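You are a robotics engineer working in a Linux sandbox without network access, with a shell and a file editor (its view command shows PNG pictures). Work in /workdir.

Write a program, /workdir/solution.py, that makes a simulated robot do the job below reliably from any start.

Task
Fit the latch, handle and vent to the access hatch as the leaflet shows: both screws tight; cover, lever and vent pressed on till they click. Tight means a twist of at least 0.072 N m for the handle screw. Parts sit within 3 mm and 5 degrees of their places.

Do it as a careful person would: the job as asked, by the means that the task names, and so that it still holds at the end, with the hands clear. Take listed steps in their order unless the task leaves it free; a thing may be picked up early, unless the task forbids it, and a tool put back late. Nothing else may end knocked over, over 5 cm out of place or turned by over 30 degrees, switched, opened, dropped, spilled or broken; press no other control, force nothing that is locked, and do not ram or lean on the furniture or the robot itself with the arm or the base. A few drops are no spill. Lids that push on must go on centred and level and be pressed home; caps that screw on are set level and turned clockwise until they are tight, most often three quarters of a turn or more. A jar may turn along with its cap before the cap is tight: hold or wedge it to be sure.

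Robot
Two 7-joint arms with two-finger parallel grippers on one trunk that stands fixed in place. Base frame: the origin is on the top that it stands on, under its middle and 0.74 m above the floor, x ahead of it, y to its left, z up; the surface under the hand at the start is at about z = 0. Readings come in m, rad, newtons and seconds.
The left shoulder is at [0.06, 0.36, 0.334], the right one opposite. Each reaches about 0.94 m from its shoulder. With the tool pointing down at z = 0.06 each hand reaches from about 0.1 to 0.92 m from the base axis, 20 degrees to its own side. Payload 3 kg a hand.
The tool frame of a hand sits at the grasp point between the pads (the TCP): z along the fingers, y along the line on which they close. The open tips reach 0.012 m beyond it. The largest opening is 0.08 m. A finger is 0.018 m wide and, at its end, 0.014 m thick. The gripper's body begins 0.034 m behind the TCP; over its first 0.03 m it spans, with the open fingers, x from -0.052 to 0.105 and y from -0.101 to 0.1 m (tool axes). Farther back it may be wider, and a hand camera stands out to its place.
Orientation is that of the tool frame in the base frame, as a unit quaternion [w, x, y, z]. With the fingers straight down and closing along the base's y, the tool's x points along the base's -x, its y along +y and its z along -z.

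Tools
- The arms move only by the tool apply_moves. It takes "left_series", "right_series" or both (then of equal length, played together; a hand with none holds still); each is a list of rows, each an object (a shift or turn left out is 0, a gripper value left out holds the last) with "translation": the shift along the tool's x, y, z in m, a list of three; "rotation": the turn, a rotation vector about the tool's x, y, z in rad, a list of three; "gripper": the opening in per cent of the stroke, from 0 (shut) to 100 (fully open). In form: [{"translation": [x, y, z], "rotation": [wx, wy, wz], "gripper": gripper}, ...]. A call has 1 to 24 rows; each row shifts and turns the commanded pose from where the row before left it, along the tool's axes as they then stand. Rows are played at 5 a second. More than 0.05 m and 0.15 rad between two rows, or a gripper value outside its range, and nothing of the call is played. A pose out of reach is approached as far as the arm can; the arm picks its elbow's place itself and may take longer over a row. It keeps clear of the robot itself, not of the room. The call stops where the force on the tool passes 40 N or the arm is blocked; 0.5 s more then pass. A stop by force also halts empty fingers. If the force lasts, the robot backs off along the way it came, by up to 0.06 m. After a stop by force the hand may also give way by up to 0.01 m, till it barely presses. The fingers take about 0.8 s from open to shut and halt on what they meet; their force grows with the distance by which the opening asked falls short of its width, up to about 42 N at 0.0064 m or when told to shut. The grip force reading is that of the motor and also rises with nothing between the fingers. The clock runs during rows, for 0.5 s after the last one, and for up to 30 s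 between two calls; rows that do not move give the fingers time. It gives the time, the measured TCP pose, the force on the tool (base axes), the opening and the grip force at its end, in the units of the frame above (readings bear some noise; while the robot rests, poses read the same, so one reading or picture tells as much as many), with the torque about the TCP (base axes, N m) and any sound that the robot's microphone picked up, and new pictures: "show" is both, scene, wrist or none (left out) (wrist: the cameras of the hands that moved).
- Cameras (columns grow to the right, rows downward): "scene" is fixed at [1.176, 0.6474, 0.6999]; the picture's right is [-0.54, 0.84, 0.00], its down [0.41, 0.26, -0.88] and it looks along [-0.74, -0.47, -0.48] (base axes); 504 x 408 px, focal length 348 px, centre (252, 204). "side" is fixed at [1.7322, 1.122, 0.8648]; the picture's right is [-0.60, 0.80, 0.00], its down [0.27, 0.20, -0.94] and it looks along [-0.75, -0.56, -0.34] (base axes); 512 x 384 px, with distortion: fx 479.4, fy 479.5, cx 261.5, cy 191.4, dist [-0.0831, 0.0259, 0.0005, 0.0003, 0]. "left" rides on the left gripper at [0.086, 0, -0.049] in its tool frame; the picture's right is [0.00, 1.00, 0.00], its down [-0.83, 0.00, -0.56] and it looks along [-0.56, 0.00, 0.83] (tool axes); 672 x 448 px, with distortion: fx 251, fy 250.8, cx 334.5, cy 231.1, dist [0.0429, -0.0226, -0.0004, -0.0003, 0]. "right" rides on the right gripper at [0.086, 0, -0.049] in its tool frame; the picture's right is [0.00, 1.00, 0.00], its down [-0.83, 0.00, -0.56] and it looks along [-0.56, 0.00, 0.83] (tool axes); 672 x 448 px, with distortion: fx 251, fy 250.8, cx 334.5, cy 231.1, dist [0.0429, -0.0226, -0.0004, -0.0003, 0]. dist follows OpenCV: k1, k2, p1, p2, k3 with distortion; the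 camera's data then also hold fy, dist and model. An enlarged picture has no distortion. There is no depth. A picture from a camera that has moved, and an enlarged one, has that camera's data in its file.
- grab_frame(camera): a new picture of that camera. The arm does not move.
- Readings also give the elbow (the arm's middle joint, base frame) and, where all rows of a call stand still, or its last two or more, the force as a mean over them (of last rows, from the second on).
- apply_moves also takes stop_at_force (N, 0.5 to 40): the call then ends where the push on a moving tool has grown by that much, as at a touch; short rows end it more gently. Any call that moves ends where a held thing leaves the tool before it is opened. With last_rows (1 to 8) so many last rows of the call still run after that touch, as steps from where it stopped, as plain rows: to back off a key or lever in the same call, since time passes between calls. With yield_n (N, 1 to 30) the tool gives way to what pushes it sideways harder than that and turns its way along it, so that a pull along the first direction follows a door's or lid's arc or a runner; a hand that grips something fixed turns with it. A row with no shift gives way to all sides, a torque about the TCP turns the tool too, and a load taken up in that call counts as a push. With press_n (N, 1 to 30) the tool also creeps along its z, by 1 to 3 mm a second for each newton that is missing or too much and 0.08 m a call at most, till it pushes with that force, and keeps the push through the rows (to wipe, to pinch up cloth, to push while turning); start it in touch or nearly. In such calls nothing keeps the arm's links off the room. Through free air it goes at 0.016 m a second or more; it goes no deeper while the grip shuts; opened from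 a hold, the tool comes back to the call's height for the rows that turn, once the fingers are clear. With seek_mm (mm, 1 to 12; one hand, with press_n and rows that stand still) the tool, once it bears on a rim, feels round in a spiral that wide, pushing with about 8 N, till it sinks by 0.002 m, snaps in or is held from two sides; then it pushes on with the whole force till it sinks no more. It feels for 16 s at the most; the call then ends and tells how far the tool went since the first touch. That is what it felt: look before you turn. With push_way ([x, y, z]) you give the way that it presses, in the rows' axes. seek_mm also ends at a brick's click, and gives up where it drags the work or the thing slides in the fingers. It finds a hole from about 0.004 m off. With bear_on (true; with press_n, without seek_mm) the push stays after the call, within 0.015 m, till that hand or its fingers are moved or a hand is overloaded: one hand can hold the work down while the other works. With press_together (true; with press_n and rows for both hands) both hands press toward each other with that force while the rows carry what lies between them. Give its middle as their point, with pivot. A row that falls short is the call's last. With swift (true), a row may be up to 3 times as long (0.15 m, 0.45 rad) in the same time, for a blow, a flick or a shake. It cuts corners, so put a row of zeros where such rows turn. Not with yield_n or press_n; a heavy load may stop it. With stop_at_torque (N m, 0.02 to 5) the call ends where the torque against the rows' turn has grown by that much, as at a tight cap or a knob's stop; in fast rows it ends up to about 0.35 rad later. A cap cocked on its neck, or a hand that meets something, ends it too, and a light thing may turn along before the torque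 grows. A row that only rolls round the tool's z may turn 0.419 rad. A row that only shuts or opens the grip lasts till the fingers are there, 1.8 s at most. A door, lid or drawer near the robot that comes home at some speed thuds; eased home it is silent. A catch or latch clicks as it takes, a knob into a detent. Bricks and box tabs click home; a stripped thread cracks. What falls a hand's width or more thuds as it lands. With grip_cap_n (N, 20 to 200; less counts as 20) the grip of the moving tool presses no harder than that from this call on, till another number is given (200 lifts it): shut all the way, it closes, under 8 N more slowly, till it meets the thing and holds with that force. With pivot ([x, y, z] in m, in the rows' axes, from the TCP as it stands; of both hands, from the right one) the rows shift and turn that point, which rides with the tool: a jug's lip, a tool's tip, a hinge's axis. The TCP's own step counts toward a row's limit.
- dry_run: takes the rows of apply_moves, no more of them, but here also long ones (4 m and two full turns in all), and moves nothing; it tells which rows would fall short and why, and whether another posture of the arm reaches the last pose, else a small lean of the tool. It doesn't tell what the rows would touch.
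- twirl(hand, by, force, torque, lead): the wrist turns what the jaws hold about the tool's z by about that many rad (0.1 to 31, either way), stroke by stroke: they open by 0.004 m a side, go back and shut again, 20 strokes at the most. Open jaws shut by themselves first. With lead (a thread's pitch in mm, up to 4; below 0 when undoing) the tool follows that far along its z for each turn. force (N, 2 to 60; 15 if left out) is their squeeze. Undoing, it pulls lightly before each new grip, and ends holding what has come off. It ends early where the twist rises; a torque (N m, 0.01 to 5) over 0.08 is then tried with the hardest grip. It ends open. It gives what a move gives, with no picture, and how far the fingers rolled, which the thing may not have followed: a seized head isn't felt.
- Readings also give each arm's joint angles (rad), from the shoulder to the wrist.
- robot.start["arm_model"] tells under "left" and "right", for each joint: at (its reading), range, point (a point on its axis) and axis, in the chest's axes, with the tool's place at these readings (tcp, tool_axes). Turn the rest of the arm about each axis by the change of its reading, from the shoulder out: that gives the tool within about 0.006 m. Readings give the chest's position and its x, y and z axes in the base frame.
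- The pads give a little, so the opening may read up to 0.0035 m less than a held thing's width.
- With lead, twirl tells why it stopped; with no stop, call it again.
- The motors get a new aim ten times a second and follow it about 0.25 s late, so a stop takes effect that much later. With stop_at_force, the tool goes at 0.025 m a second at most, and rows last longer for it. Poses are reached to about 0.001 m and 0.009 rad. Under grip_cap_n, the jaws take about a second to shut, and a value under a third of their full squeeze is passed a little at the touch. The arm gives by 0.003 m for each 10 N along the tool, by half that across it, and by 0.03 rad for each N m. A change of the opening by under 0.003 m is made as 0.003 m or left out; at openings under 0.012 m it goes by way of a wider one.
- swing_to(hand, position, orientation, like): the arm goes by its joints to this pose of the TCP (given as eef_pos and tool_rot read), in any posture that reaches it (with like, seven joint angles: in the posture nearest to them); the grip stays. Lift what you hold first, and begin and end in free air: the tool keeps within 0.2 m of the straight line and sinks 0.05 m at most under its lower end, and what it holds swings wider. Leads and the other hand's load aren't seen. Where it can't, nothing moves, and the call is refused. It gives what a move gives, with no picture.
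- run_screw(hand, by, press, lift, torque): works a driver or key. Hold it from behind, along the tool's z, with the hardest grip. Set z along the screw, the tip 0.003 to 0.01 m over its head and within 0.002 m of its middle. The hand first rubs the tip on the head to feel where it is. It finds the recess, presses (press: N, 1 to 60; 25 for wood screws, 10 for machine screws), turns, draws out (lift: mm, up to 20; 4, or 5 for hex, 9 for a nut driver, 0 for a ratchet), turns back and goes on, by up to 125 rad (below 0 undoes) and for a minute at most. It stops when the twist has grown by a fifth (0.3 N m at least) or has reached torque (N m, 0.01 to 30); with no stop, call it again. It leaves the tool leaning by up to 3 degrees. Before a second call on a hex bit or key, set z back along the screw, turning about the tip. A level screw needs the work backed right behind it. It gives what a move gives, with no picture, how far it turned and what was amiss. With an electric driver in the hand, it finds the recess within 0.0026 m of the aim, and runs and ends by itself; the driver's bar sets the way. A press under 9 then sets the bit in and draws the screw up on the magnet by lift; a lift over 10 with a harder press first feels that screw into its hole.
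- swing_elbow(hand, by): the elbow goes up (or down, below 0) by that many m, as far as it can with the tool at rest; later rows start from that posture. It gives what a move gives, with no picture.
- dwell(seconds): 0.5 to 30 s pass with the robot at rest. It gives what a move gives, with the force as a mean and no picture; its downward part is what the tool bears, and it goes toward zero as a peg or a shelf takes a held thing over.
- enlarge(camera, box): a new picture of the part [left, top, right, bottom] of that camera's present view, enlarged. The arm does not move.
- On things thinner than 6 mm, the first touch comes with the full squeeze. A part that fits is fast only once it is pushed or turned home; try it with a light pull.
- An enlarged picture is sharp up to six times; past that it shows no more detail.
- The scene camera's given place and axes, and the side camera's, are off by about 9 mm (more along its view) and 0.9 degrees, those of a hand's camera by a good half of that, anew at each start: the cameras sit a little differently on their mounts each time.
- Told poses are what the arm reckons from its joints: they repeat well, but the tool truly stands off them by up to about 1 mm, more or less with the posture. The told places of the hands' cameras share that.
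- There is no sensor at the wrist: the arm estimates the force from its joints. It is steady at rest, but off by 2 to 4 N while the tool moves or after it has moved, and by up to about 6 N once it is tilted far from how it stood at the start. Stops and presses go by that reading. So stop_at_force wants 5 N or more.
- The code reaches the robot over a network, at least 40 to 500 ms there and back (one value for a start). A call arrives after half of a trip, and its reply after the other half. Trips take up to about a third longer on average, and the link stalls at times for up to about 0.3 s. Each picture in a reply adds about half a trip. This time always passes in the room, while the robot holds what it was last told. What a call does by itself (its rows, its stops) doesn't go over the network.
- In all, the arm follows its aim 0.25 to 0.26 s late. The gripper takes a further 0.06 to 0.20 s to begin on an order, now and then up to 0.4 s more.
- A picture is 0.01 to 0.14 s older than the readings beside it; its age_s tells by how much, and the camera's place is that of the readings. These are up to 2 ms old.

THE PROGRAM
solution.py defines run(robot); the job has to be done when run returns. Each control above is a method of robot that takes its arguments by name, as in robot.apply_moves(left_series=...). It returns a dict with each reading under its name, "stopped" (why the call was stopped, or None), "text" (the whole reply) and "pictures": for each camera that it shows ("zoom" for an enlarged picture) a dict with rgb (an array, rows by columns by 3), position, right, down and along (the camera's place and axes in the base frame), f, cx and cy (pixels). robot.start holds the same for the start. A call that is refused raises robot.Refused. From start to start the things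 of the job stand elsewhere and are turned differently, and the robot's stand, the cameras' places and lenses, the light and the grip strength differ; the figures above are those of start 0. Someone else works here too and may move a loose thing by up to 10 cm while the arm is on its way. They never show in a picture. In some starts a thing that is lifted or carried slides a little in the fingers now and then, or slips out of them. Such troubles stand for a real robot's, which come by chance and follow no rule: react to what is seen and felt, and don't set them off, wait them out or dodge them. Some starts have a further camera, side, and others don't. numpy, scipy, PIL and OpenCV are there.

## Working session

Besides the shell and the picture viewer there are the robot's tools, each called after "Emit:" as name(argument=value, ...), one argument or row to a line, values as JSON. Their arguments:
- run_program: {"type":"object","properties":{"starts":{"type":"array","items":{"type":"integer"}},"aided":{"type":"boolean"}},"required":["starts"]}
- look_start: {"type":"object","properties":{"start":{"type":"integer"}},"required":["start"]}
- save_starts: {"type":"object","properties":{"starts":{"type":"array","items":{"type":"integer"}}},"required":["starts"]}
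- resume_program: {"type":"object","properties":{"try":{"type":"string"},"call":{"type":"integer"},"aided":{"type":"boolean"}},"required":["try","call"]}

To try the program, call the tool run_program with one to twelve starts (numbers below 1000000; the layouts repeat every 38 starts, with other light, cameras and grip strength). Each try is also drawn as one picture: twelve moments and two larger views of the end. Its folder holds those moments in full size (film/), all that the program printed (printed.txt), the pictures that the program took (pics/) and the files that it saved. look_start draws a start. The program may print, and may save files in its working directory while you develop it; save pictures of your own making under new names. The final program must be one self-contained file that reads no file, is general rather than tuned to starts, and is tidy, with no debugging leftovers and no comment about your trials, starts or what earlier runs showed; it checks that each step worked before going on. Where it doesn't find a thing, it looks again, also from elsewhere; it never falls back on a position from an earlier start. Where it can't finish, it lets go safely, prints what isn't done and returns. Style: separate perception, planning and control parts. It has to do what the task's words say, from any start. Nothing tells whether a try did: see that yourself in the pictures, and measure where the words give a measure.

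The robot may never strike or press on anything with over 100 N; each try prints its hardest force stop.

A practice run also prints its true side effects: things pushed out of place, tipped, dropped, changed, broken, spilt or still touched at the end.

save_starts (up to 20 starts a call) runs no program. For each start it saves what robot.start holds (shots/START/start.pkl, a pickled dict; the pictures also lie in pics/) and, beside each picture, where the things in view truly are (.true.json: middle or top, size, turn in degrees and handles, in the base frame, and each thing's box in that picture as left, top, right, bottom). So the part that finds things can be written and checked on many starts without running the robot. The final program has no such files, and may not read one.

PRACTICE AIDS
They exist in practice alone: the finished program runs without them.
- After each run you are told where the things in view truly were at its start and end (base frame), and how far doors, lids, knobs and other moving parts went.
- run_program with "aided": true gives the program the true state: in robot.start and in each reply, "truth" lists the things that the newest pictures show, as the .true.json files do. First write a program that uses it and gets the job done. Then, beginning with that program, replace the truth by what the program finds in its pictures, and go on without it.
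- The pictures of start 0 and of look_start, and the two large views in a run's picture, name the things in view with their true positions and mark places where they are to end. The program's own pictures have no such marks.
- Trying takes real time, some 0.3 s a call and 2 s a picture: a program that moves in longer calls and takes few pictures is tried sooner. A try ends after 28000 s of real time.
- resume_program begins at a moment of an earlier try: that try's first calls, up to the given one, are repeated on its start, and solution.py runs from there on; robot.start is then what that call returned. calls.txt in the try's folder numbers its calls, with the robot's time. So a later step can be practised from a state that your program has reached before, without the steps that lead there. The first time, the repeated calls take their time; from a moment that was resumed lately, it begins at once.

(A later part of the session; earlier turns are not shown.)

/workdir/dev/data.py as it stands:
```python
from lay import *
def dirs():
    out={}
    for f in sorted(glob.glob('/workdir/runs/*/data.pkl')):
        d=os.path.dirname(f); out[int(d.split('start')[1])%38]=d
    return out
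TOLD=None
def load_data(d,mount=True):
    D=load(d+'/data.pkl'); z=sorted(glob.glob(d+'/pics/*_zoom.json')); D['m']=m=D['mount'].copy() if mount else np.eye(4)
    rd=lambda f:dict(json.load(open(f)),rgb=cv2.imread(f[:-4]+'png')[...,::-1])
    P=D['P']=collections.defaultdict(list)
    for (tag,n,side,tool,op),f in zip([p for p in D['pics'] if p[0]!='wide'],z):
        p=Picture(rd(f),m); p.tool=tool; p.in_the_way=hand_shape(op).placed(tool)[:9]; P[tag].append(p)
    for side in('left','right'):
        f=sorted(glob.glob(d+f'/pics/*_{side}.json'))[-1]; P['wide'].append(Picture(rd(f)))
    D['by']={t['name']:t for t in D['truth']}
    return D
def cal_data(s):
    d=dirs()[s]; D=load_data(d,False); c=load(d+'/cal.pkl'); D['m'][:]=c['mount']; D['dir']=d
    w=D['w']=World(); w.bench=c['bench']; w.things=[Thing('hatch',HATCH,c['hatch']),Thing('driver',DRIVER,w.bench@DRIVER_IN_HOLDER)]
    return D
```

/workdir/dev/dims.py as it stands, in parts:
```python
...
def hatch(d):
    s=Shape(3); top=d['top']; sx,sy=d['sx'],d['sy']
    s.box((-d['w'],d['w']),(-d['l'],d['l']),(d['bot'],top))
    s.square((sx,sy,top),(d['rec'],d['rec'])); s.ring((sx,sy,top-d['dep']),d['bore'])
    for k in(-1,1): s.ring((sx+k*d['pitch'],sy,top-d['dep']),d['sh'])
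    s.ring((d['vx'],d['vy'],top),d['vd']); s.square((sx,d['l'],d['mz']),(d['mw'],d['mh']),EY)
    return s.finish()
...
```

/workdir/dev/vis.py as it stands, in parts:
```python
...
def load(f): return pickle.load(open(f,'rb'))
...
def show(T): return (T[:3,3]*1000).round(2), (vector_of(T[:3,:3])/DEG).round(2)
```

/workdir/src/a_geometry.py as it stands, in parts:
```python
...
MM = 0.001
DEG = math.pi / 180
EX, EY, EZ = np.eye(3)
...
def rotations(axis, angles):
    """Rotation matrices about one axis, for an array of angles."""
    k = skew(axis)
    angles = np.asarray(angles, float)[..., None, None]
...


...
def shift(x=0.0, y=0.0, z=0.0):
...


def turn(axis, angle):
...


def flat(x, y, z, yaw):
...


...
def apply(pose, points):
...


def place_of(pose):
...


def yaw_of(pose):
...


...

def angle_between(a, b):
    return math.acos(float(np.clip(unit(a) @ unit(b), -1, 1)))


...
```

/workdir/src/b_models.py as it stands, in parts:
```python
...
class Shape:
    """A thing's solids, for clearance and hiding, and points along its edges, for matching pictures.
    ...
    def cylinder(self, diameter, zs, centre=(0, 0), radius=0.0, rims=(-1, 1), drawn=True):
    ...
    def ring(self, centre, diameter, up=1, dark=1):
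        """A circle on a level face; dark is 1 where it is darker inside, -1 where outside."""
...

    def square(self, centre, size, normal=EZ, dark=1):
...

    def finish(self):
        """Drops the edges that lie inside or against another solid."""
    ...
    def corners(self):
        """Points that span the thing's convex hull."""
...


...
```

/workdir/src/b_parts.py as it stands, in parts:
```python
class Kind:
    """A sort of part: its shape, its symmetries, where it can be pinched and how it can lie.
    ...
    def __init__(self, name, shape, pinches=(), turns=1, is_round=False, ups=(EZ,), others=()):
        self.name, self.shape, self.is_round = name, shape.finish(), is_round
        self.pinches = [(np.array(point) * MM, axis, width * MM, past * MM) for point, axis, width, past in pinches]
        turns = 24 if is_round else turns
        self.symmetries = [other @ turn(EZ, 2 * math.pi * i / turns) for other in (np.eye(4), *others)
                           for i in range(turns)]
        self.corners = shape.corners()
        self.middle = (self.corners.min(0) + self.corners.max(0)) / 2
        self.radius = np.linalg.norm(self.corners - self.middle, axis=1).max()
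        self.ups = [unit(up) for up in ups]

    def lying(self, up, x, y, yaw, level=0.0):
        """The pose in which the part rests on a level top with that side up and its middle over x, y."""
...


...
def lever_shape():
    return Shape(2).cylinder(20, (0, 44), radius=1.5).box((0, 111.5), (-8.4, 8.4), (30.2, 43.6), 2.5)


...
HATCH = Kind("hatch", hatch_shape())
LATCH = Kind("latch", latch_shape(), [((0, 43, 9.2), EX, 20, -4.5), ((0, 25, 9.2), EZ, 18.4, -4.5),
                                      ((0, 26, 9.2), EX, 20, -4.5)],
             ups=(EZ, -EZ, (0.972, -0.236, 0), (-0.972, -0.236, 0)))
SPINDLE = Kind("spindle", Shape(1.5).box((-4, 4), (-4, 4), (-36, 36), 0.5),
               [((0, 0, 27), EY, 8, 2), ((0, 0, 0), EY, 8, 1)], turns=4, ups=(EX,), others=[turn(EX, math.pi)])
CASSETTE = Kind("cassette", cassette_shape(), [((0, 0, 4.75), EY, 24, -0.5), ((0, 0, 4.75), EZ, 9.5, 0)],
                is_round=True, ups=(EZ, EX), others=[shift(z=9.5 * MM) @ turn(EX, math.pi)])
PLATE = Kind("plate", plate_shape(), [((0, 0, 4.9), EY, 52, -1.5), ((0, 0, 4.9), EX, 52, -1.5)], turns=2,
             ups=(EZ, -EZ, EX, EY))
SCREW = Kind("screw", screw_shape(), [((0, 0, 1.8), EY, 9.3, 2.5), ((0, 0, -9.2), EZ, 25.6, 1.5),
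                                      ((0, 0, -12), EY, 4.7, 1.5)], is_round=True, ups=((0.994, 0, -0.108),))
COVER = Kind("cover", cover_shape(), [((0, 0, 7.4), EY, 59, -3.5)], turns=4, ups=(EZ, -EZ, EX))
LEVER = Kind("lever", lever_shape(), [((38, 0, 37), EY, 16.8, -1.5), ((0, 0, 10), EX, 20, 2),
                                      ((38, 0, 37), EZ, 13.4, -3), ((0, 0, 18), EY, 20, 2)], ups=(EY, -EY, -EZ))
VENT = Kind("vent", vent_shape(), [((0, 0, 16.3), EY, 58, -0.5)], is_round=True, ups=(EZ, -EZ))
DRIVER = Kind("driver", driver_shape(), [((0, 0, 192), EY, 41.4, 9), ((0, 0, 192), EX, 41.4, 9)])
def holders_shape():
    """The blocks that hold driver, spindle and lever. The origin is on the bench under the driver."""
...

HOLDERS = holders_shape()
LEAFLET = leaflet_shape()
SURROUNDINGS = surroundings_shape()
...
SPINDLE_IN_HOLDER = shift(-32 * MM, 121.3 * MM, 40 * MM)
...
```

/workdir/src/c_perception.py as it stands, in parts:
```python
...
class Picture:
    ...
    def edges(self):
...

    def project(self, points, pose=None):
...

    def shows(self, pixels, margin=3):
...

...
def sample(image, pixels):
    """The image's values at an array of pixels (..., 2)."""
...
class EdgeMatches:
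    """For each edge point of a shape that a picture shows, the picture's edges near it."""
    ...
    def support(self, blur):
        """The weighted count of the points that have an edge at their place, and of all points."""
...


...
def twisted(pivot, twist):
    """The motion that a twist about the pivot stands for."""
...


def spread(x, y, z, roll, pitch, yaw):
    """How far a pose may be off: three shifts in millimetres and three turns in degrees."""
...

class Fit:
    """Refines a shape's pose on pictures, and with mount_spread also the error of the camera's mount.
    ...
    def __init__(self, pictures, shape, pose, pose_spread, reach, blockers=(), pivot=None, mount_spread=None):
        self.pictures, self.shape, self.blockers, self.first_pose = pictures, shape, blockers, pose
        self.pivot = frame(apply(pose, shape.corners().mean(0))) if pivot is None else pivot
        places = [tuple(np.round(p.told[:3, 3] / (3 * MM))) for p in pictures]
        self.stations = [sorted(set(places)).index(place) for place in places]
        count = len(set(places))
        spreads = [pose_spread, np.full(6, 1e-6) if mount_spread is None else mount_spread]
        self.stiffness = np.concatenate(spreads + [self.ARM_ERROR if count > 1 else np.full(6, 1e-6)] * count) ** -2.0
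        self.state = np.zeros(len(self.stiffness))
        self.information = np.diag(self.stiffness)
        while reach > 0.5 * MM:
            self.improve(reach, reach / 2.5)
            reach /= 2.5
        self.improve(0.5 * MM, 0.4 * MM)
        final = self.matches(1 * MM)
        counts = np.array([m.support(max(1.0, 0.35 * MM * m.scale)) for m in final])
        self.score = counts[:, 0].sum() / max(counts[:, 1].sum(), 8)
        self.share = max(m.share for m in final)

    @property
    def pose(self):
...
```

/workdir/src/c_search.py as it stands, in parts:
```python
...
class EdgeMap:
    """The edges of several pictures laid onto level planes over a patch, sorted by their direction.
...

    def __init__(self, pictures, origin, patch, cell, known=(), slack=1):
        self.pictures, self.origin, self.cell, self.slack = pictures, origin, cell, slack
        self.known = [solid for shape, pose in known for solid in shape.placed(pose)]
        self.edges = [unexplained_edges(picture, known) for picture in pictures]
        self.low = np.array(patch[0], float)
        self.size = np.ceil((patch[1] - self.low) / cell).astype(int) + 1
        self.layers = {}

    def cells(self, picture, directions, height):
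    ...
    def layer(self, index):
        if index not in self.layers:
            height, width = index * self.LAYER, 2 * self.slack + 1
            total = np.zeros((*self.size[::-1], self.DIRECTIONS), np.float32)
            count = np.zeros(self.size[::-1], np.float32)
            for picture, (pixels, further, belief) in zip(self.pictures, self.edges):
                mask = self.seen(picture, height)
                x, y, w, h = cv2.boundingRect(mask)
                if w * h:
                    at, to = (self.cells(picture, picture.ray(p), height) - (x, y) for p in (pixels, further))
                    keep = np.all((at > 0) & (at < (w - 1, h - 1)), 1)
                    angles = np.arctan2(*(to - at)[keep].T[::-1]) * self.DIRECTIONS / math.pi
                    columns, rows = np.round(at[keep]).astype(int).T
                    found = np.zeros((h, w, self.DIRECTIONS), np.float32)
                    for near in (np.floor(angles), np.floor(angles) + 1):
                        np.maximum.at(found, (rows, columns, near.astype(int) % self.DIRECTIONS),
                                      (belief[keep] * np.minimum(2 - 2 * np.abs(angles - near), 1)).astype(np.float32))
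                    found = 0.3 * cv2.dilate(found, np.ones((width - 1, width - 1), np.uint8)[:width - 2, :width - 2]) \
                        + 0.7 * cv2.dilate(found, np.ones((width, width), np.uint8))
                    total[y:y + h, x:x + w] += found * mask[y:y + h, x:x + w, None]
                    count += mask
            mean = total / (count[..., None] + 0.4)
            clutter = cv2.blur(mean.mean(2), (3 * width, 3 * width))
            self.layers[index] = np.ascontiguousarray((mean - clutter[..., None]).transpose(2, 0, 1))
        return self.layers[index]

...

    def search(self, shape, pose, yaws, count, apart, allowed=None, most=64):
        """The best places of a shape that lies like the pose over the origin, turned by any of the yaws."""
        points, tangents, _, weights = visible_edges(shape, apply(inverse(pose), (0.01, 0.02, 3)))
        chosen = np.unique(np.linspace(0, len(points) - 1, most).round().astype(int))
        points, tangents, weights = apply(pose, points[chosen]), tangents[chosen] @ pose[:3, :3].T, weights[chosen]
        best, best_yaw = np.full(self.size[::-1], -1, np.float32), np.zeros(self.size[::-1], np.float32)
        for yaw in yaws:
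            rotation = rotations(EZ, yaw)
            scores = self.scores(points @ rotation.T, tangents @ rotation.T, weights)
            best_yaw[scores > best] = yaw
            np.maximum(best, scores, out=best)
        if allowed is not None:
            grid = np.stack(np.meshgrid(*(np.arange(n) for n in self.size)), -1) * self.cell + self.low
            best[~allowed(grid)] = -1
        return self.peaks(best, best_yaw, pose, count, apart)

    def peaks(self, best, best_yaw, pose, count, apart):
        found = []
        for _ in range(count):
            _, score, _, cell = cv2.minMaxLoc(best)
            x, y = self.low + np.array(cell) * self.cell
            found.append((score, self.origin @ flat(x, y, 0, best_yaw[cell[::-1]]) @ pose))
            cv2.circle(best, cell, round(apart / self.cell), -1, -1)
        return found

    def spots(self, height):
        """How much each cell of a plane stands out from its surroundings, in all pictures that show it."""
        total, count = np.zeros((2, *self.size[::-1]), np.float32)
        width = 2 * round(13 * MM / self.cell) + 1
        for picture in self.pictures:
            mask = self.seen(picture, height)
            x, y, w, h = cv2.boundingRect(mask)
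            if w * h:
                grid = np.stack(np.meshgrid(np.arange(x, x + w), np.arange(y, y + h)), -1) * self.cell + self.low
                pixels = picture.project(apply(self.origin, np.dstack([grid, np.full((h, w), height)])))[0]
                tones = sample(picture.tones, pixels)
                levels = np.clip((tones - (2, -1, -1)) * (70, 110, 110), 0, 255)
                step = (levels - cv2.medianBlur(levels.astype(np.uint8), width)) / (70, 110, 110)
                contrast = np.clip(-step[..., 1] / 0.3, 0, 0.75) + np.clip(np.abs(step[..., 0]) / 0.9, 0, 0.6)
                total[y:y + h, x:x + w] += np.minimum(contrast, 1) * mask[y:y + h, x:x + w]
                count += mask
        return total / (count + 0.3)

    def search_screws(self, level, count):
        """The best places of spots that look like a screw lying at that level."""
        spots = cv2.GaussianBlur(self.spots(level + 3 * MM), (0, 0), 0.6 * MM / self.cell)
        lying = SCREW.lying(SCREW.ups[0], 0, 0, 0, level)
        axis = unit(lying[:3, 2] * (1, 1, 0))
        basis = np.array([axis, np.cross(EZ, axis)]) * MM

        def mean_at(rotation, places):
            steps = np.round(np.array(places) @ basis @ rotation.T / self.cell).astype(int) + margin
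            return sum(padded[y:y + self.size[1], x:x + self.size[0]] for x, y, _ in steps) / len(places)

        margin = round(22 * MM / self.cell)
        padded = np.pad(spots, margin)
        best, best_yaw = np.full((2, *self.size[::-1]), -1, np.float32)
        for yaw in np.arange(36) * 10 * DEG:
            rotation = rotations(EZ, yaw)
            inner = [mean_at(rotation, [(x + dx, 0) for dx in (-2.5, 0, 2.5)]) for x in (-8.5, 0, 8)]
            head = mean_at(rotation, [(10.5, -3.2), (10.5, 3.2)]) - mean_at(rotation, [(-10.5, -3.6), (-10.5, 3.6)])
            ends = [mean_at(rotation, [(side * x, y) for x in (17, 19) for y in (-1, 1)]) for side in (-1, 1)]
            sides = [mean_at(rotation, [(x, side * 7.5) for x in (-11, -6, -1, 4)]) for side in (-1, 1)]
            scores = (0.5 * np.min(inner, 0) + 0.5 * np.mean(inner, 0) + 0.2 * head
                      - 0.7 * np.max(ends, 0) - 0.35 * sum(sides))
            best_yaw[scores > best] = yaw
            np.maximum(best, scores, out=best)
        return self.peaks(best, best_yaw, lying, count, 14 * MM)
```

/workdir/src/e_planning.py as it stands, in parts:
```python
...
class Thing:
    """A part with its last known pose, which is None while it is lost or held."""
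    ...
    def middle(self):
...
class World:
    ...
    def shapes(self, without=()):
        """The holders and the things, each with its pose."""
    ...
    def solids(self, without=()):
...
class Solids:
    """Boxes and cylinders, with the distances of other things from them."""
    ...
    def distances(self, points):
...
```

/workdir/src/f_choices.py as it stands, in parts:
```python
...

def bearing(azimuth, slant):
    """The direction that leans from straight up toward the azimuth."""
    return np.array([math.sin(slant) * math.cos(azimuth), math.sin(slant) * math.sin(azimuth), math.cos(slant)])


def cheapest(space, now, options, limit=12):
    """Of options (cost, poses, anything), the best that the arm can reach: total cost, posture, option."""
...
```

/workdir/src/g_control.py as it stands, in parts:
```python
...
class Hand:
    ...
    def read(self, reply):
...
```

View /workdir/pics/m.png

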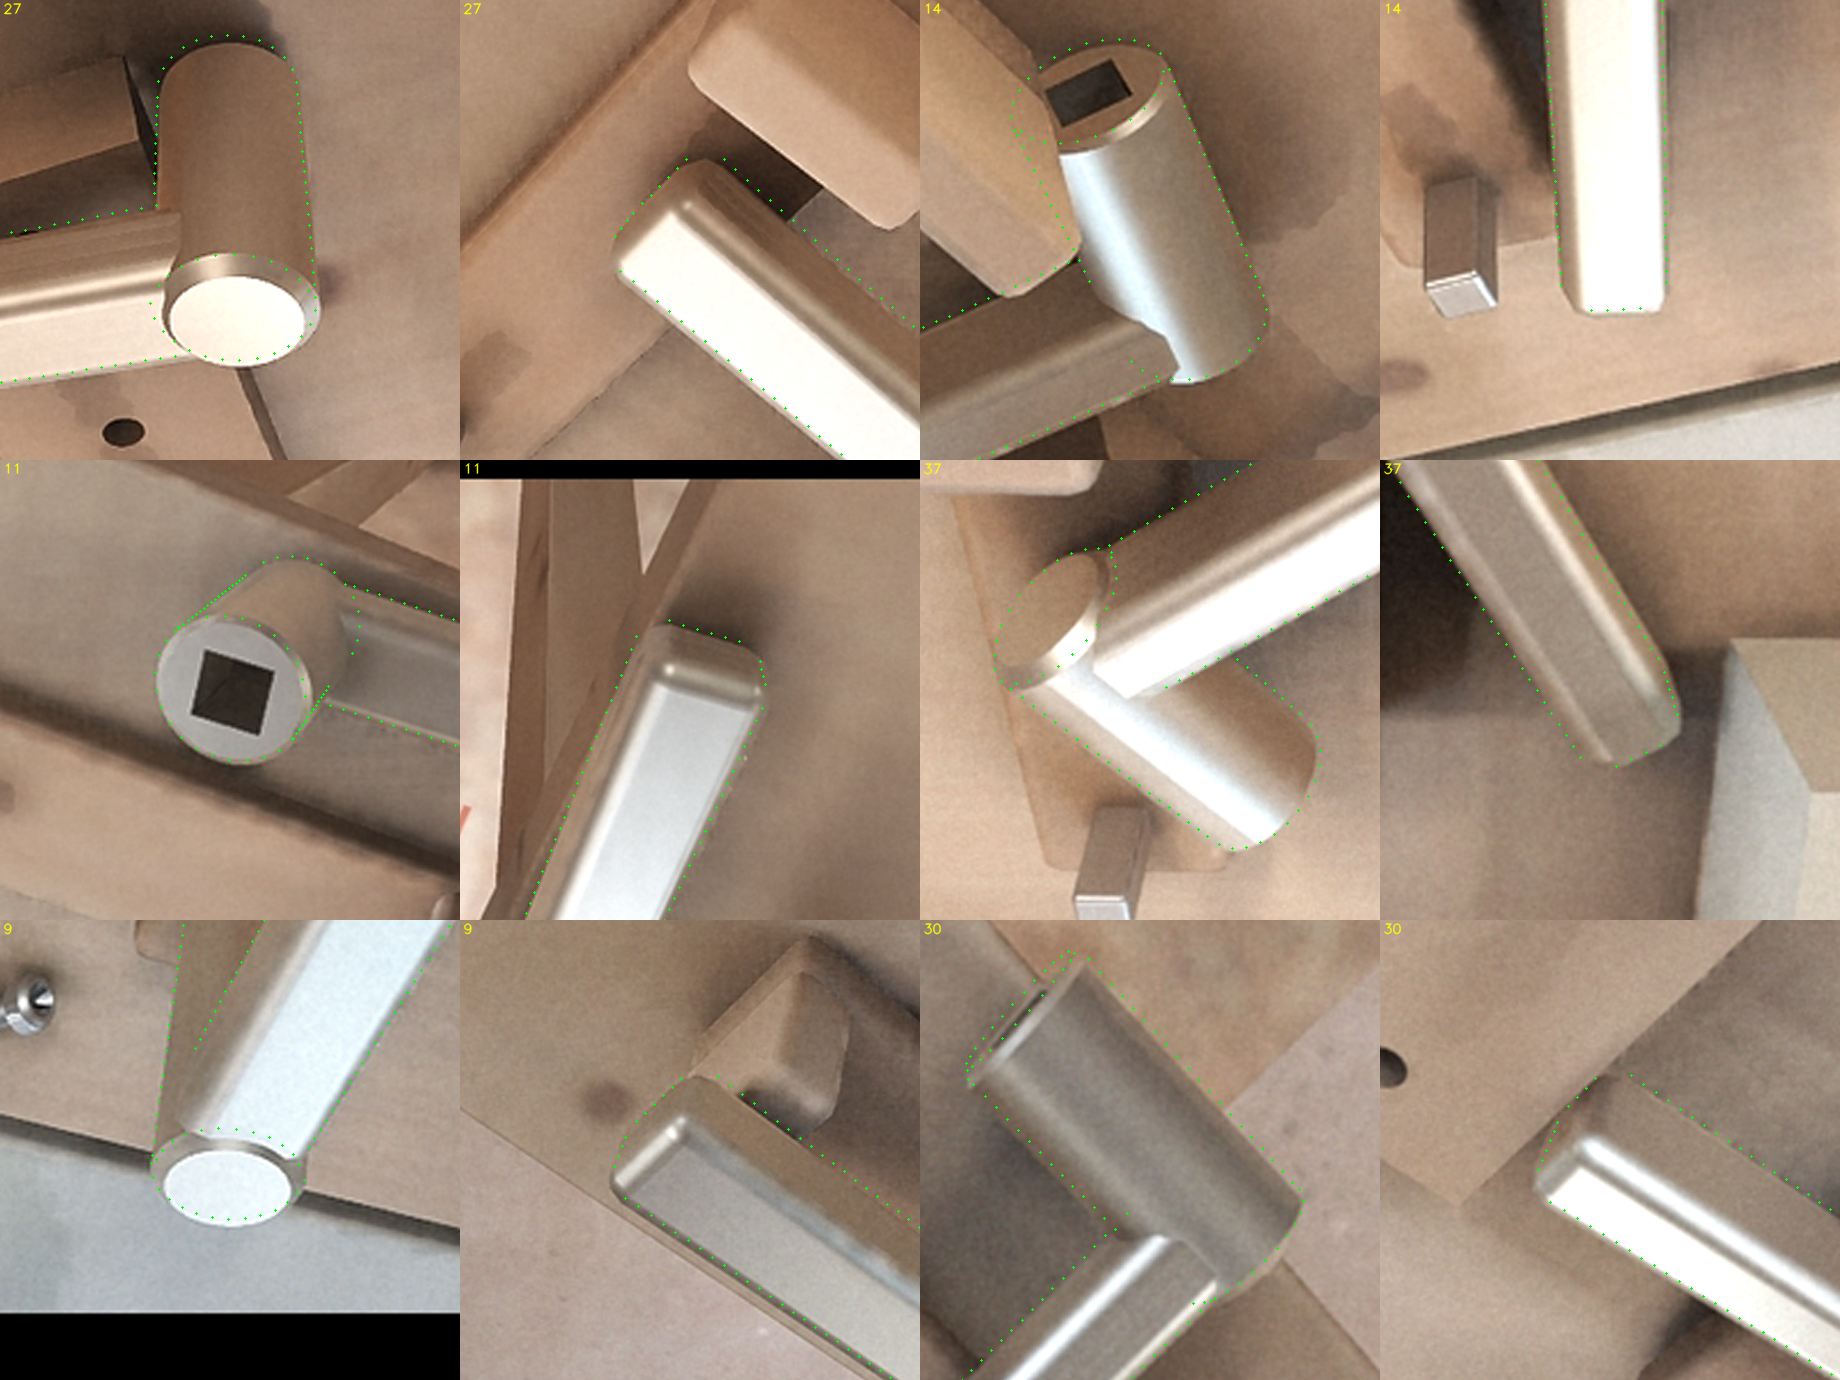

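```bash
cd /workdir/dev; cat > t18.py <<'E'
from data import *
S=(27,14,11,37,9,30,5,17,32,10,3,24); Ds=[cal_data(s) for s in S]; poses=[load(D['dir']+'/found2.pkl')['lever'] for D in Ds]
def make(p):
    sh=Shape(2).cylinder(p['d'],(p['z0'],p['z1'])).cylinder(p['td'],(p['z1'],p['top']),drawn=False).ring((0,0,p['top']),p['td'],dark=0).ring((0,0,0),p['bd'],-1,0).square((0,0,0),(p['sq'],p['sq']),-EZ)
    sh.box((0,p['x1']),(-p['w'],p['w']),(p['b0'],p['b1']),p['r']); L=p['x1']-p['f']-10; mid=(p['b0']+p['b1'])/2
    for sg in(1,-1):
        sh.square((10+L/2,0,p['b1'] if sg>0 else p['b0']),(L,2*p['w']-2*p['f']),sg*EZ,0).square((10+L/2,sg*p['w'],mid),(L,p['b1']-p['b0']-2*p['f']),sg*EY,0)
    sh.edges=sh.edges[(np.abs(sh.edges[:,0]-.010)>1e-5)]
    return sh.finish()
p=dict(d=20,z0=1,z1=42.7,top=44.2,td=17,bd=18,sq=9,x1=112,w=8.3,b0=30,b1=43.6,r=2.7,f=2.7)
def score(p):
    sh=make(p); a=b=0
    for D,pose in zip(Ds,poses):
        for pic in D['P']['lever']:
            m=EdgeMatches(pic,pic.pose,sh,pose,1*MM,D['w'].solids()); x,y=m.support(max(1,.3*MM*m.scale)); a+=x; b+=y
    return a/b
for rnd,step in enumerate((.5,.4,.25,.15)):
    fs=[Fit(D['P']['lever'],make(p),pose,spread(2,2,2,4,4,2),2*MM,D['w'].solids()) for D,pose in zip(Ds,poses)]; poses=[f.pose for f in fs]; print(np.round([f.score for f in fs],2))
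    for k in p:
        st=np.array([-1,0,1])*step; sc=[score({**p,k:p[k]+d}) for d in st]; p[k]=round(p[k]+st[np.argmax(sc)],2)
    print(p)
for D,pose in zip(Ds,poses): print((apply(pose,(.051,0,.022))-D['by'][NAMES['lever']]['centre']).round(4)*1000,end='')
E
OMP_NUM_THREADS=1 python3 t18.py 2>&1 | sed 's/np.float64//g'
```

```text
Traceback (most recent call last):
  File "/workdir/dev/t18.py", line 18, in <module>
    fs=[Fit(D['P']['lever'],make(p),pose,spread(2,2,2,4,4,2),2*MM,D['w'].solids()) for D,pose in zip(Ds,poses)]; poses=[f.pose for f in fs]; print(np.round([f.score for f in fs],2))
                            ~~~~^^^
  File "/workdir/dev/t18.py", line 9, in make
    return sh.finish()
           ~~~~~~~~~^^
  File "/workdir/src/b_models.py", line 78, in finish
    buried |= is_inside(is_round, half, apply(inverse(pose), surface)) & (np.array(self.owners) != index)
              ~~~~~~~~~~~~~~~~~~~~~~~~~~~~~~~~~~~~~~~~~~~~~~~~~~~~~~~~~^~~~~~~~~~~~~~~~~~~~~~~~~~~~~~~~~~
ValueError: operands could not be broadcast together with shapes (887,) (909,) 
```

```bash
cd /workdir/dev; sed -i '/sh.edges=sh.edges\[(np.abs/d' t18.py; OMP_NUM_THREADS=1 python3 t18.py 2>&1 | sed 's/np.float64//g'
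```

```text
[0.66 0.63 0.61 0.6  0.56 0.6  0.64 0.61 0.58 0.65 0.48 0.56]
{'d': (20.0), 'z0': (1.0), 'z1': (43.2), 'top': (44.2), 'td': (16.5), 'bd': (18.5), 'sq': (9.0), 'x1': (111.5), 'w': (8.3), 'b0': (30.0), 'b1': (43.6), 'r': (2.7), 'f': (2.7)}
[0.67 0.63 0.62 0.61 0.57 0.6  0.64 0.61 0.59 0.65 0.48 0.57]
{'d': (20.0), 'z0': (1.0), 'z1': (43.2), 'top': (44.6), 'td': (16.1), 'bd': (18.1), 'sq': (9.0), 'x1': (111.5), 'w': (8.7), 'b0': (30.0), 'b1': (43.2), 'r': (3.1), 'f': (2.3)}
[0.63 0.67 0.6  0.65 0.6  0.63 0.66 0.66 0.66 0.63 0.56 0.65]
{'d': (20.0), 'z0': (1.0), 'z1': (42.95), 'top': (44.85), 'td': (15.85), 'bd': (18.1), 'sq': (9.0), 'x1': (111.5), 'w': (8.7), 'b0': (30.0), 'b1': (43.2), 'r': (3.1), 'f': (2.05)}
[0.64 0.63 0.64 0.66 0.61 0.67 0.67 0.67 0.68 0.62 0.56 0.66]
{'d': (20.0), 'z0': (1.15), 'z1': (42.8), 'top': (44.85), 'td': (16.0), 'bd': (18.1), 'sq': (8.85), 'x1': (111.35), 'w': (8.7), 'b0': (29.85), 'b1': (43.2), 'r': (3.1), 'f': (2.2)}
[-0.8  0.7 -0.1][0.2 0.8 0.7][0.5 0.3 0.4][-1.1 -0.4  0.7][ 0.1 -0.1 -0.2][-0.4 -0.1  0.3][ 0.4 -0.3  0.3][-1.2  0.3 -0.4][-0.1  1.2 -0.2][0.  0.4 0.1][0.3 0.1 0.3][-0.2  0.7  0.2]
```

```bash
cd /workdir/dev; sed -i 's/^p=dict(d=20.*/p=dict(d=20,z0=1,z1=43,top=45,td=16,bd=18,sq=8.85,x1=111.4,w=9,b0=30,b1=43,r=3.2,f=2.4)/; s/enumerate((.5,.4,.25,.15))/enumerate((.3,.3,.2,.2,.1))/' t18.py; OMP_NUM_THREADS=1 python3 t18.py 2>&1 | sed 's/np.float64//g' | tail -3
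```

```text
[0.64 0.69 0.6  0.69 0.57 0.65 0.69 0.7  0.66 0.62 0.57 0.66]
{'d': (20.0), 'z0': (1.3), 'z1': (42.7), 'top': (44.8), 'td': (16.0), 'bd': (18.0), 'sq': (8.75), 'x1': (111.6), 'w': (9.0), 'b0': (30.3), 'b1': (43.3), 'r': (3.2), 'f': (2.4)}
[-0.8  0.6 -0.4][0.4 0.9 0.2][0.5 0.2 0.4][-1.3 -0.2  0.4][-0.  -0.2 -0.5][-0.5 -0.4  0.4][ 0.6 -0.2 -0.1][-1.2 -0.2  0.5][-0.1  1.3  0.1][0.3 0.2 0.9][ 0.7 -0.3 -0.1][-0.2  0.9 -0.1]
```

```bash
cd /workdir; python3 - <<'E'
p='/workdir/src/b_parts.py'; s=open(p).read()
s=s.replace('''    return Shape(2).cylinder(20, (0, 44), radius=1.5).box((0, 111.5), (-8.4, 8.4), (30.2, 43.6), 2.5)
''','''    shape = Shape(2).cylinder(20, (1.2, 42.8)).cylinder(16, (0, 44.8), drawn=False)
    shape.ring((0, 0, 44.8), 16, dark=0).ring((0, 0, 0), 18, -1, 0).square((0, 0, 0), (8.8, 8.8), -EZ)
    shape.box((0, 111.6), (-9, 9), (30.2, 43.3), 3.2)
    for side in (1, -1):
        shape.square((59.6, 0, 36.75 + 6.55 * side), (99.2, 13.2), side * EZ, 0)
        shape.square((59.6, 9 * side, 36.75), (99.2, 8.3), side * EY, 0)
    return shape
''')
s=s.replace('''LEVER = Kind("lever", lever_shape(), [((38, 0, 37), EY, 16.8, -1.5), ((0, 0, 10), EX, 20, 2),
                                      ((38, 0, 37), EZ, 13.4, -3), ((0, 0, 18), EY, 20, 2)], ups=(EY, -EY, -EZ))''','''LEVER = Kind("lever", lever_shape(), [((38, 0, 36.75), EY, 18, -1.5), ((0, 0, 10), EX, 20, 2),
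                                      ((38, 0, 36.75), EZ, 13.1, -3), ((0, 0, 18), EY, 20, 2)], ups=(EY, -EY, -EZ))''')
s=s.replace('''HOLDERS = holders_shape()
''','''def landmarks_shape():
    """What shows the bench from afar: the holders, the driver in its holder and the leaflet."""
    shape, page = holders_shape(), Shape(12).box((26, 446), (-353, -47), (196, 200), rotation=rotations(EX, -54 * DEG))
    shape.edges = np.vstack([shape.edges, DRIVER.shape.edges, page.edges])
    shape.solids += DRIVER.shape.solids + page.solids
    return shape


HOLDERS = holders_shape()
LANDMARKS = landmarks_shape()
''')
open(p,'w').write(s)

p='/workdir/src/c_search.py'; s=open(p).read()
s=s.replace('''                    found = 0.3 * cv2.dilate(found, np.ones((width - 1, width - 1), np.uint8)[:width - 2, :width - 2]) \\
                        + 0.7 * cv2.dilate(found, np.ones((width, width), np.uint8))
''','''                    found = 0.3 * found + 0.7 * cv2.dilate(found, np.ones((3, 3), np.uint8))
''')
s=s.replace("height, width = index * self.LAYER, 2 * self.slack + 1","height = index * self.LAYER").replace("(3 * width, 3 * width)","(9, 9)")
s=s.replace("known=(), slack=1):","known=()):").replace("self.pictures, self.origin, self.cell, self.slack = pictures, origin, cell, slack","self.pictures, self.origin, self.cell = pictures, origin, cell")
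s=s.replace('''        self.layers = {}
''','''        self.grid = np.stack(np.meshgrid(*(np.arange(n) for n in self.size)), -1) * cell + self.low
        self.layers = {}
''')
s=s.replace('''    def search(self, shape, pose, yaws, count, apart, allowed=None, most=64):
        """The best places of a shape that lies like the pose over the origin, turned by any of the yaws."""''','''    def search(self, shape, pose, yaws, allowed, count=1, most=48):
        """The best places of a shape that lies like the pose over the origin, turned by any of the yaws."""''')
s=s.replace('''        if allowed is not None:
            grid = np.stack(np.meshgrid(*(np.arange(n) for n in self.size)), -1) * self.cell + self.low
            best[~allowed(grid)] = -1
        return self.peaks(best, best_yaw, pose, count, apart)

    def peaks(self, best, best_yaw, pose, count, apart):
        found = []
''','''        return self.peaks(best, best_yaw, pose, allowed, count)

    def peaks(self, best, best_yaw, pose, allowed, count):
        best, found = np.where(allowed, best, np.float32(-1)), []
''')
s=s.replace("round(apart / self.cell)","round(14 * MM / self.cell)")
s=s.replace('''                grid = np.stack(np.meshgrid(np.arange(x, x + w), np.arange(y, y + h)), -1) * self.cell + self.low
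                pixels = picture.project(apply(self.origin, np.dstack([grid, np.full((h, w), height)])))[0]
                tones = sample(picture.tones, pixels)
                levels = np.clip((tones - (2, -1, -1))''','''                points = np.dstack([self.grid[y:y + h, x:x + w], np.full((h, w), height)])
                tones = sample(picture.tones, picture.project(apply(self.origin, points))[0])
                levels = np.clip((tones - (2, -1, -1))''')
s=s.replace("def search_screws(self, level, count):","def search_screws(self, level, allowed, count):").replace("return self.peaks(best, best_yaw, lying, count, 14 * MM)","return self.peaks(best, best_yaw, lying, allowed, count)")
s+='''

def yellow_places(picture):
    """Where the yellow blobs of a picture would be if they were the driver's grip, with their sizes."""
    tones, eye = picture.tones, place_of(picture.pose)
    yellow = ((tones[..., 1] - np.median(tones[..., 1]) > 0.75) & (tones[..., 2] > 0.3)).astype(np.uint8)
    _, _, boxes, centres = cv2.connectedComponentsWithStats(cv2.morphologyEx(yellow, cv2.MORPH_CLOSE, np.ones((5, 5))))
    for area, ray in zip(boxes[1:, cv2.CC_STAT_AREA], picture.ray(centres[1:])):
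        distance = (0.17 - eye[2]) / min(ray[2], -0.2)
        size = area * (distance / picture.focal) ** 2 * (ray @ picture.pose[:3, 2]) ** 3
        if area > 40 and 600 * MM ** 2 < size < 8000 * MM ** 2:
            yield area, eye + ray * distance


def find_bench(picture, near):
    """The score and the pose of the holders, with the driver near a place."""
    edges = EdgeMap([picture], shift(near[0], near[1]), np.array([[-0.5, -0.5], [0.5, 0.5]]), 4 * MM)
    return edges.search(LANDMARKS, np.eye(4), np.arange(180) * 2 * DEG, np.linalg.norm(edges.grid, axis=-1) < 0.07,
                        most=150)[0]


def refine_bench(pictures, bench, known):
    edges = EdgeMap(pictures, bench, np.array([[-0.12, -0.1], [0.16, 0.28]]), 2 * MM, known)
    _, pose = edges.search(HOLDERS, np.eye(4), np.arange(-6, 6, 0.7) * DEG, np.linalg.norm(edges.grid, axis=-1) < 0.05,
                           most=200)[0]
    return Fit(pictures, HOLDERS, pose, spread(3, 3, 0, 0, 0, 1), 3 * MM, edges.known)


MOUNT_SPREAD = spread(4, 4, 9, 0.5, 0.5, 0.5)


def find_hatch(pictures, bench, patch, known):
    """The best fit of the hatch, for a camera whose mount may still be off."""
    edges = EdgeMap(pictures, bench, patch, 4 * MM, known)
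    _, pose = edges.search(HATCH.shape, np.eye(4), np.arange(180) * 2 * DEG, True, most=120)[0]
    return max((Fit(pictures, HATCH.shape, pose @ turn(EZ, half), spread(8, 8, 0, 0, 0, 3), reach, edges.known,
                    mount_spread=MOUNT_SPREAD) for half in (0, math.pi) for reach in (16 * MM, 30 * MM)),
               key=lambda fit: fit.score)


def calibrate(far, near, mount, hatch, blockers):
    """Sets the mount that the pictures share so that all of them agree on the hatch. Gives the last fit."""
    best, random = (None, None), np.random.default_rng(1)
    for attempt in range(8):
        mount[:] = mount if attempt == 0 else twisted(np.eye(4), random.normal(0, MOUNT_SPREAD * (attempt > 1)))
        pose = hatch
        for pictures, reach in ((far, 25), (far, 10), (far + near, 6), (far + near, 2)):
            fit = Fit(pictures, HATCH.shape, pose, spread(5, 5, 0, 0, 0, 2), reach * MM, blockers,
                      mount_spread=MOUNT_SPREAD)
            mount[:], pose = mount @ fit.mount_change, fit.pose
        if best[0] is None or fit.score > best[0].score:
            best = fit, mount.copy()
        if fit.score > 0.82:
            break
    mount[:] = best[1]
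    return best[0]


def best_fit(pictures, shape, poses, pose_spread, reach, blockers, restarts=0, pivot=None):
    """The best fit from any of the poses, tried again from near the best one so many times."""
    def fit_from(pose):
        points = apply(pose, shape.corners())
        showing = [picture for picture in pictures if picture.shows(picture.project(points)[0]).mean() > 0.25]
        return Fit(showing or pictures, shape, pose, pose_spread, reach, blockers, pivot)

    best, random = max(map(fit_from, poses), key=lambda fit: fit.merit), np.random.default_rng(1)
    for attempt in range(restarts):
        twist = random.normal(0, 0.6 * pose_spread) * (attempt > 0)
        best = max(best, fit_from(twisted(best.pivot, twist) @ best.pose), key=lambda fit: fit.merit)
    return best


def attitudes(kind, thorough):
    """The ways a part may lie: its upward side, how high it is propped up, and whether it rests flat."""
    if kind is LEVER:
        rolled = [rotations(EX, roll * DEG) @ rotations(EY, pitch * DEG) @ EZ
                  for pitch in (0, -13, 13) for roll in (0, 65, 90, 115, 180, -65, -90, -115)]
        return ([(up, 0, False) for up in rolled] + [(up, 12 * MM, False) for up in rolled[:8]]
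                + [(up, -12 * MM, False) for up in rolled[::8]])
    found = [(up, 0, True) for up in kind.ups[:None if thorough else 1]]
    if thorough and kind is not SCREW:
        arounds = [0] if kind.is_round else np.arange(0, 360 / kind.turns, 45) * DEG
        found += [(bearing(around, slant * DEG), 0, False) for around in arounds for slant in (15, 30, 50, 75, 130, 155)]
    return found


def search_part(kind, pictures, bench, patch, known, levels, thorough):
    """Fits of the part at the likeliest places in a patch of the bench, the best first.

    Each level is a height and a test of the places at which a part can lie at that height.
    """
    cell = 1 * MM if kind is SCREW else np.clip(kind.radius / 18, 1.5 * MM, 3 * MM)
    edges, found = EdgeMap(pictures, bench, patch, cell, known), []
    places = apply(bench, np.dstack([edges.grid, np.zeros(edges.size[::-1])]))
    for height, can_lie in levels:
        allowed = can_lie(places)
        if kind is SCREW:
            found += [(score, pose, True) for score, pose in edges.search_screws(height, allowed, 4)]
            continue
        for up, raised, is_flat in attitudes(kind, thorough):
            period = 2 * math.pi / (kind.turns if abs(up[2]) == 1 else 1)
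            yaws = [0] if kind.is_round and abs(up[2]) == 1 else np.arange(0, period, 1.6 * cell / kind.radius)
            found += [(score, pose, is_flat) for score, pose in edges.search(
                kind.shape, kind.lying(up, 0, 0, 0, height + raised), yaws, allowed, 2 if is_flat else 1)]
    fits = []
    for score, pose, is_flat in sorted(found, key=lambda item: -item[0])[:12]:
        if score > (0.35 if kind is SCREW else 0.2):
            fit = best_fit(pictures, kind.shape, [pose], LYING_SPREAD if is_flat else PROPPED_SPREAD,
                           (3 if is_flat else 8) * MM, edges.known)
            fit.is_flat, fit.merit = is_flat, fit.merit + (score - 0.6 if kind is SCREW else 0.03 * is_flat)
            fits.append(fit)
    return sorted(fits, key=lambda fit: -fit.merit)


LYING_SPREAD = spread(2, 2, 0.2, 0.3, 0.3, 4)
PROPPED_SPREAD = spread(5, 5, 5, 14, 14, 7)
'''
open(p,'w').write(s)
p='/workdir/src/c_perception.py'; s=open(p).read()
s=s.replace('''        self.share = max(m.share for m in final)
''','''        self.share = max(m.share for m in final)
        self.merit = self.score * min(1.0, 0.4 + self.share)
''')
open(p,'w').write(s)
p='/workdir/src/b_parts.py'; s=open(p).read()
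s=s.replace("        turns = 24 if is_round else turns\n","        self.turns, turns = turns, 24 if is_round else turns\n")
open(p,'w').write(s)
p='/workdir/src/f_choices.py'; s=open(p).read()
b='''def bearing(azimuth, slant):
    """The direction that leans from straight up toward the azimuth."""
    return np.array([math.sin(slant) * math.cos(azimuth), math.sin(slant) * math.sin(azimuth), math.cos(slant)])


'''
s=s.replace(b,''); open(p,'w').write(s)
p='/workdir/src/a_geometry.py'; s=open(p).read()
s=s.replace("def angle_between(",b+"def angle_between("); open(p,'w').write(s)
E
cd dev; cat > t19.py <<'E'
from data import *
PATCH=np.array([[-.2,-.11],[.59,.31]])
for s in [int(a) for a in sys.argv[1:]] or range(38):
    D=cal_data(s); w=D['w']; P=D['P']; t0=time.time(); out=[]; w.things.append(Thing('spindle',SPINDLE,w.bench@SPINDLE_IN_HOLDER)); res={}
    for n,kind in(('vent',VENT),('cover',COVER),('plate',PLATE),('latch',LATCH),('cassette',CASSETTE),('lever',LEVER),('screw0',SCREW),('screw1',SCREW)):
        S=Solids(w.solids()); lv=[(0,lambda pl:True if kind is LEVER else S.distances(pl[::1,::1]+(0,0,.004)).min(-1)>.003)]
        fs=search_part(kind,P['tile'],w.bench,PATCH,w.shapes(),lv,False); f=fs[0]
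        if kind is LEVER:
            f=best_fit(P['tile'],kind.shape,[f.pose],PROPPED_SPREAD,5*MM,w.solids(),4); e0=np.linalg.norm(apply(f.pose,kind.middle)-D['by'][NAMES[n]]['centre'])*1000
            g=best_fit(P['tile']+P['lever'][:2],kind.shape,[f.pose],PROPPED_SPREAD*.6,4*MM,w.solids(),6); out.append('lev %.2f e%.1f ->'%(f.merit,e0)); f=g
        tr=[t for t in D['truth'] if t['name']==NAMES.get(n,'handle screw')]; e=min(np.linalg.norm(apply(f.pose,kind.middle)-t['centre']) for t in tr)*1000
        if kind in(LEVER,SCREW) or e>2.5: out.append(f'{n[:3]} {f.merit:.2f}/{fs[1].merit if len(fs)>1 else 0:.2f} e{e:.1f}')
        w.things.append(Thing(n,kind,f.pose)); res[n]=f.pose
    print(s,' '.join(out),'%.0f'%(time.time()-t0)); pickle.dump(res,open(D['dir']+'/found.pkl','wb'))
E
export OMP_NUM_THREADS=1; (python3 t19.py $(seq 0 18) > o1 & python3 t19.py $(seq 19 37) > o2; wait); cat o1 o2
```

```text
0 lev 0.71 e1.0 -> lev 0.72/0.70 e0.8 scr 0.72/0.68 e2.9 scr 0.68/0.63 e2.8 14
1 lev 0.68 e2.0 -> lev 0.69/0.68 e1.8 scr 0.77/0.76 e3.5 scr 0.76/0.29 e3.6 13
2 lev 0.65 e0.7 -> lev 0.65/0.58 e0.7 scr 0.82/0.74 e3.0 scr 0.74/0.47 e3.1 15
3 lev 0.60 e1.5 -> lev 0.59/0.50 e1.3 scr 0.73/0.67 e2.6 scr 0.67/0.34 e3.4 15
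4 lev 0.74 e0.9 -> lev 0.71/0.74 e1.0 scr 0.71/0.70 e2.9 scr 0.70/0.59 e2.7 13
5 lev 0.78 e0.7 -> lev 0.74/0.77 e0.6 scr 0.67/0.49 e3.2 scr 0.49/0.32 e3.8 14
6 cov 0.83/0.33 e2.7 lev 0.71 e1.6 -> lev 0.69/0.71 e1.7 scr 0.80/0.64 e3.2 scr 0.64/0.37 e3.8 13
7 lev 0.64 e0.3 -> lev 0.62/0.64 e0.7 scr 0.83/0.65 e2.8 scr 0.65/0.29 e2.9 14
8 ven 0.98/0.00 e3.7 cov 0.84/0.41 e3.7 pla 0.89/0.00 e3.6 lat 0.92/0.48 e3.2 cas 0.79/0.00 e3.8 lev 0.72 e2.8 -> lev 0.69/0.68 e2.2 scr 0.72/0.70 e3.7 scr 0.70/0.34 e4.0 13
9 lev 0.63 e1.2 -> lev 0.62/0.59 e1.2 scr 0.68/0.67 e2.8 scr 0.67/0.27 e3.4 13
10 lev 0.71 e0.3 -> lev 0.65/0.71 e0.2 scr 0.83/0.67 e3.0 scr 0.67/0.48 e2.9 12
11 lev 0.66 e0.9 -> lev 0.64/0.66 e0.6 scr 0.77/0.75 e2.9 scr 0.75/0.35 e3.0 12
12 lev 0.56 e2.4 -> lev 0.59/0.56 e0.5 scr 0.75/0.74 e2.8 scr 0.74/0.28 e2.9 13
13 lev 0.65 e1.1 -> lev 0.65/0.63 e0.9 scr 0.62/0.46 e2.7 scr 0.46/0.36 e3.4 11
14 lev 0.69 e0.9 -> lev 0.68/0.63 e0.7 scr 0.82/0.78 e2.9 scr 0.78/0.39 e2.9 13
15 lev 0.70 e0.3 -> lev 0.69/0.67 e0.4 scr 0.84/0.65 e3.0 scr 0.65/0.45 e3.2 12
16 lev 0.68 e1.2 -> lev 0.68/0.59 e1.3 scr 0.79/0.76 e3.4 scr 0.76/0.46 e4.3 16
17 lev 0.78 e0.7 -> lev 0.75/0.71 e0.7 scr 0.69/0.64 e3.1 scr 0.64/0.46 e3.3 16
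18 lev 0.65 e0.9 -> lev 0.65/0.61 e0.6 scr 0.71/0.69 e2.9 scr 0.69/0.44 e3.1 12
19 lev 0.63 e1.0 -> lev 0.62/0.63 e1.5 scr 0.74/0.63 e3.0 scr 0.63/0.39 e2.6 14
20 lev 0.59 e2.7 -> lev 0.61/0.58 e1.2 scr 0.77/0.74 e2.8 scr 0.74/0.40 e2.9 13
21 lev 0.63 e0.4 -> lev 0.61/0.53 e0.2 scr 0.68/0.67 e2.8 scr 0.67/0.54 e2.9 15
22 lev 0.66 e0.4 -> lev 0.64/0.67 e0.8 scr 0.78/0.70 e3.0 scr 0.70/0.51 e2.6 14
23 lev 0.73 e1.4 -> lev 0.69/0.73 e1.3 scr 0.80/0.70 e2.6 scr 0.70/0.45 e2.8 13
24 lev 0.65 e1.3 -> lev 0.67/0.64 e0.9 scr 0.73/0.68 e2.8 scr 0.68/0.55 e2.9 14
25 lev 0.71 e1.8 -> lev 0.69/0.71 e0.6 scr 0.61/0.50 e2.6 scr 0.50/0.47 e2.9 12
26 lev 0.66 e1.0 -> lev 0.65/0.56 e1.0 scr 0.77/0.43 e2.7 scr 0.43/0.34 e4.0 13
27 lev 0.73 e0.4 -> lev 0.71/0.70 e0.4 scr 0.78/0.71 e2.9 scr 0.71/0.42 e2.9 14
28 lev 0.68 e1.5 -> lev 0.68/0.68 e1.8 scr 0.86/0.68 e3.0 scr 0.68/0.49 e4.8 12
29 lev 0.56 e17.7 -> lev 0.56/0.54 e18.0 scr 0.76/0.68 e2.9 scr 0.68/0.52 e2.6 13
30 lev 0.75 e0.5 -> lev 0.73/0.74 e0.2 scr 0.81/0.61 e3.1 scr 0.61/0.39 e3.2 13
31 lev 0.58 e3.2 -> lev 0.58/0.57 e1.6 scr 0.86/0.63 e3.0 scr 0.63/0.44 e3.2 12
32 lev 0.67 e0.5 -> lev 0.66/0.63 e0.5 scr 0.74/0.72 e3.4 scr 0.72/0.50 e2.7 11
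33 lev 0.75 e1.4 -> lev 0.75/0.64 e1.5 scr 0.77/0.70 e3.0 scr 0.70/0.49 e3.1 12
34 lev 0.71 e2.3 -> lev 0.66/0.72 e2.6 scr 0.87/0.84 e3.4 scr 0.84/0.50 e4.0 12
35 lev 0.65 e1.3 -> lev 0.59/0.63 e0.4 scr 0.77/0.69 e3.1 scr 0.69/0.42 e3.1 11
36 lev 0.66 e0.4 -> lev 0.65/0.41 e0.7 scr 0.86/0.68 e2.6 scr 0.68/0.64 e2.6 12
37 lev 0.74 e1.3 -> lev 0.72/0.74 e1.2 scr 0.80/0.60 e3.2 scr 0.60/0.50 e3.4 13
```

```bash
cd /workdir; python3 - <<'E'
p='/workdir/src/c_search.py'; s=open(p).read()
s=s.replace("[(up, -12 * MM, False) for up in rolled[::8]])","[(up, sunk * MM, False) for up in rolled[::8] for sunk in (-14, -28)])")
open(p,'w').write(s)
E
cd dev; python3 t19.py 29; cat > t20.py <<'E'
from data import *
for s in(0,6,8,16,12,34):
    D=cal_data(s); P=D['P']; w=D['w']; h=w.things[0]
    f=Fit(P['tile']+P['recess'],HATCH.shape,h.pose,spread(5,5,0,0,0,2),1*MM,w.solids([h]),mount_spread=MOUNT_SPREAD); C=np.sqrt(np.diag(np.linalg.inv(f.information)))
    print(s,(C[:2]*1000).round(2),(C[6:9]*1000).round(2),(C[9:12]/DEG).round(2),[round(yaw_of(p.tool)/DEG) for p in P['tile']+P['recess']],show(D['m']),(h.middle[:2]-np.array(D['by'][NAMES['hatch']]['centre'][:2])).round(4))
E
python3 t20.py
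```

```text
29 lev 0.67 e1.5 -> lev 0.63/0.58 e0.8 scr 0.76/0.68 e2.9 scr 0.68/0.52 e2.6 14
0 [0.15 0.14] [0.19 0.19 0.15] [0.03 0.03 0.03] [135, 135, 135, 112, 112, 113, 45, 0, -23, 0, -22, 0, 22, -45, 113] (array([-3.38, -0.37,  8.66]), array([-0.22,  0.09, -0.63])) [-0.0001  0.0002]
6 [0.16 0.16] [0.21 0.18 0.15] [0.03 0.04 0.04] [-112, -113, -113, -112, -113, -113, 22, 23, 0, 0, 68, -45, -45, -135, 135] (array([ 0.08, -2.54, 12.46]), array([-0.43,  0.31, -0.21])) [-0.0015  0.0001]
8 [0.15 0.15] [0.21 0.19 0.15] [0.03 0.04 0.04] [-90, -90, -90, -90, -90, -112, 135, 113, 112, 68, 135, -90, -90, 0, 68] (array([ 10.02,   1.79, -17.6 ]), array([-0.37,  0.72,  0.13])) [ 0.0006 -0.0019]
16 [0.16 0.15] [0.19 0.18 0.15] [0.03 0.04 0.04] [-112, -113, -112, -113, -113, -135, 113, 112, 90, 68, 68, -45, -45, -112, 180] (array([-1.71, -3.51, -5.48]), array([-0.11, -0.33,  0.43])) [-0.001   0.0003]
12 [0.16 0.14] [0.21 0.19 0.14] [0.03 0.03 0.04] [135, 135, 135, 113, 113, 113, 45, 0, 0, 0, 180, 67, 67, 158, -113] (array([2.29, 4.28, 2.58]), array([0.03, 0.35, 0.19])) [0.0004 0.0002]
34 [0.17 0.14] [0.22 0.2  0.14] [0.03 0.04 0.04] [135, 135, 135, 112, 112, 113, 45, 0, 0, 0, -158, 67, 67, 158, -112] (array([ 0.75, -0.58, -0.36]), array([ 0.05, -0.09,  0.36])) [ 0.0005 -0.0011]
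```

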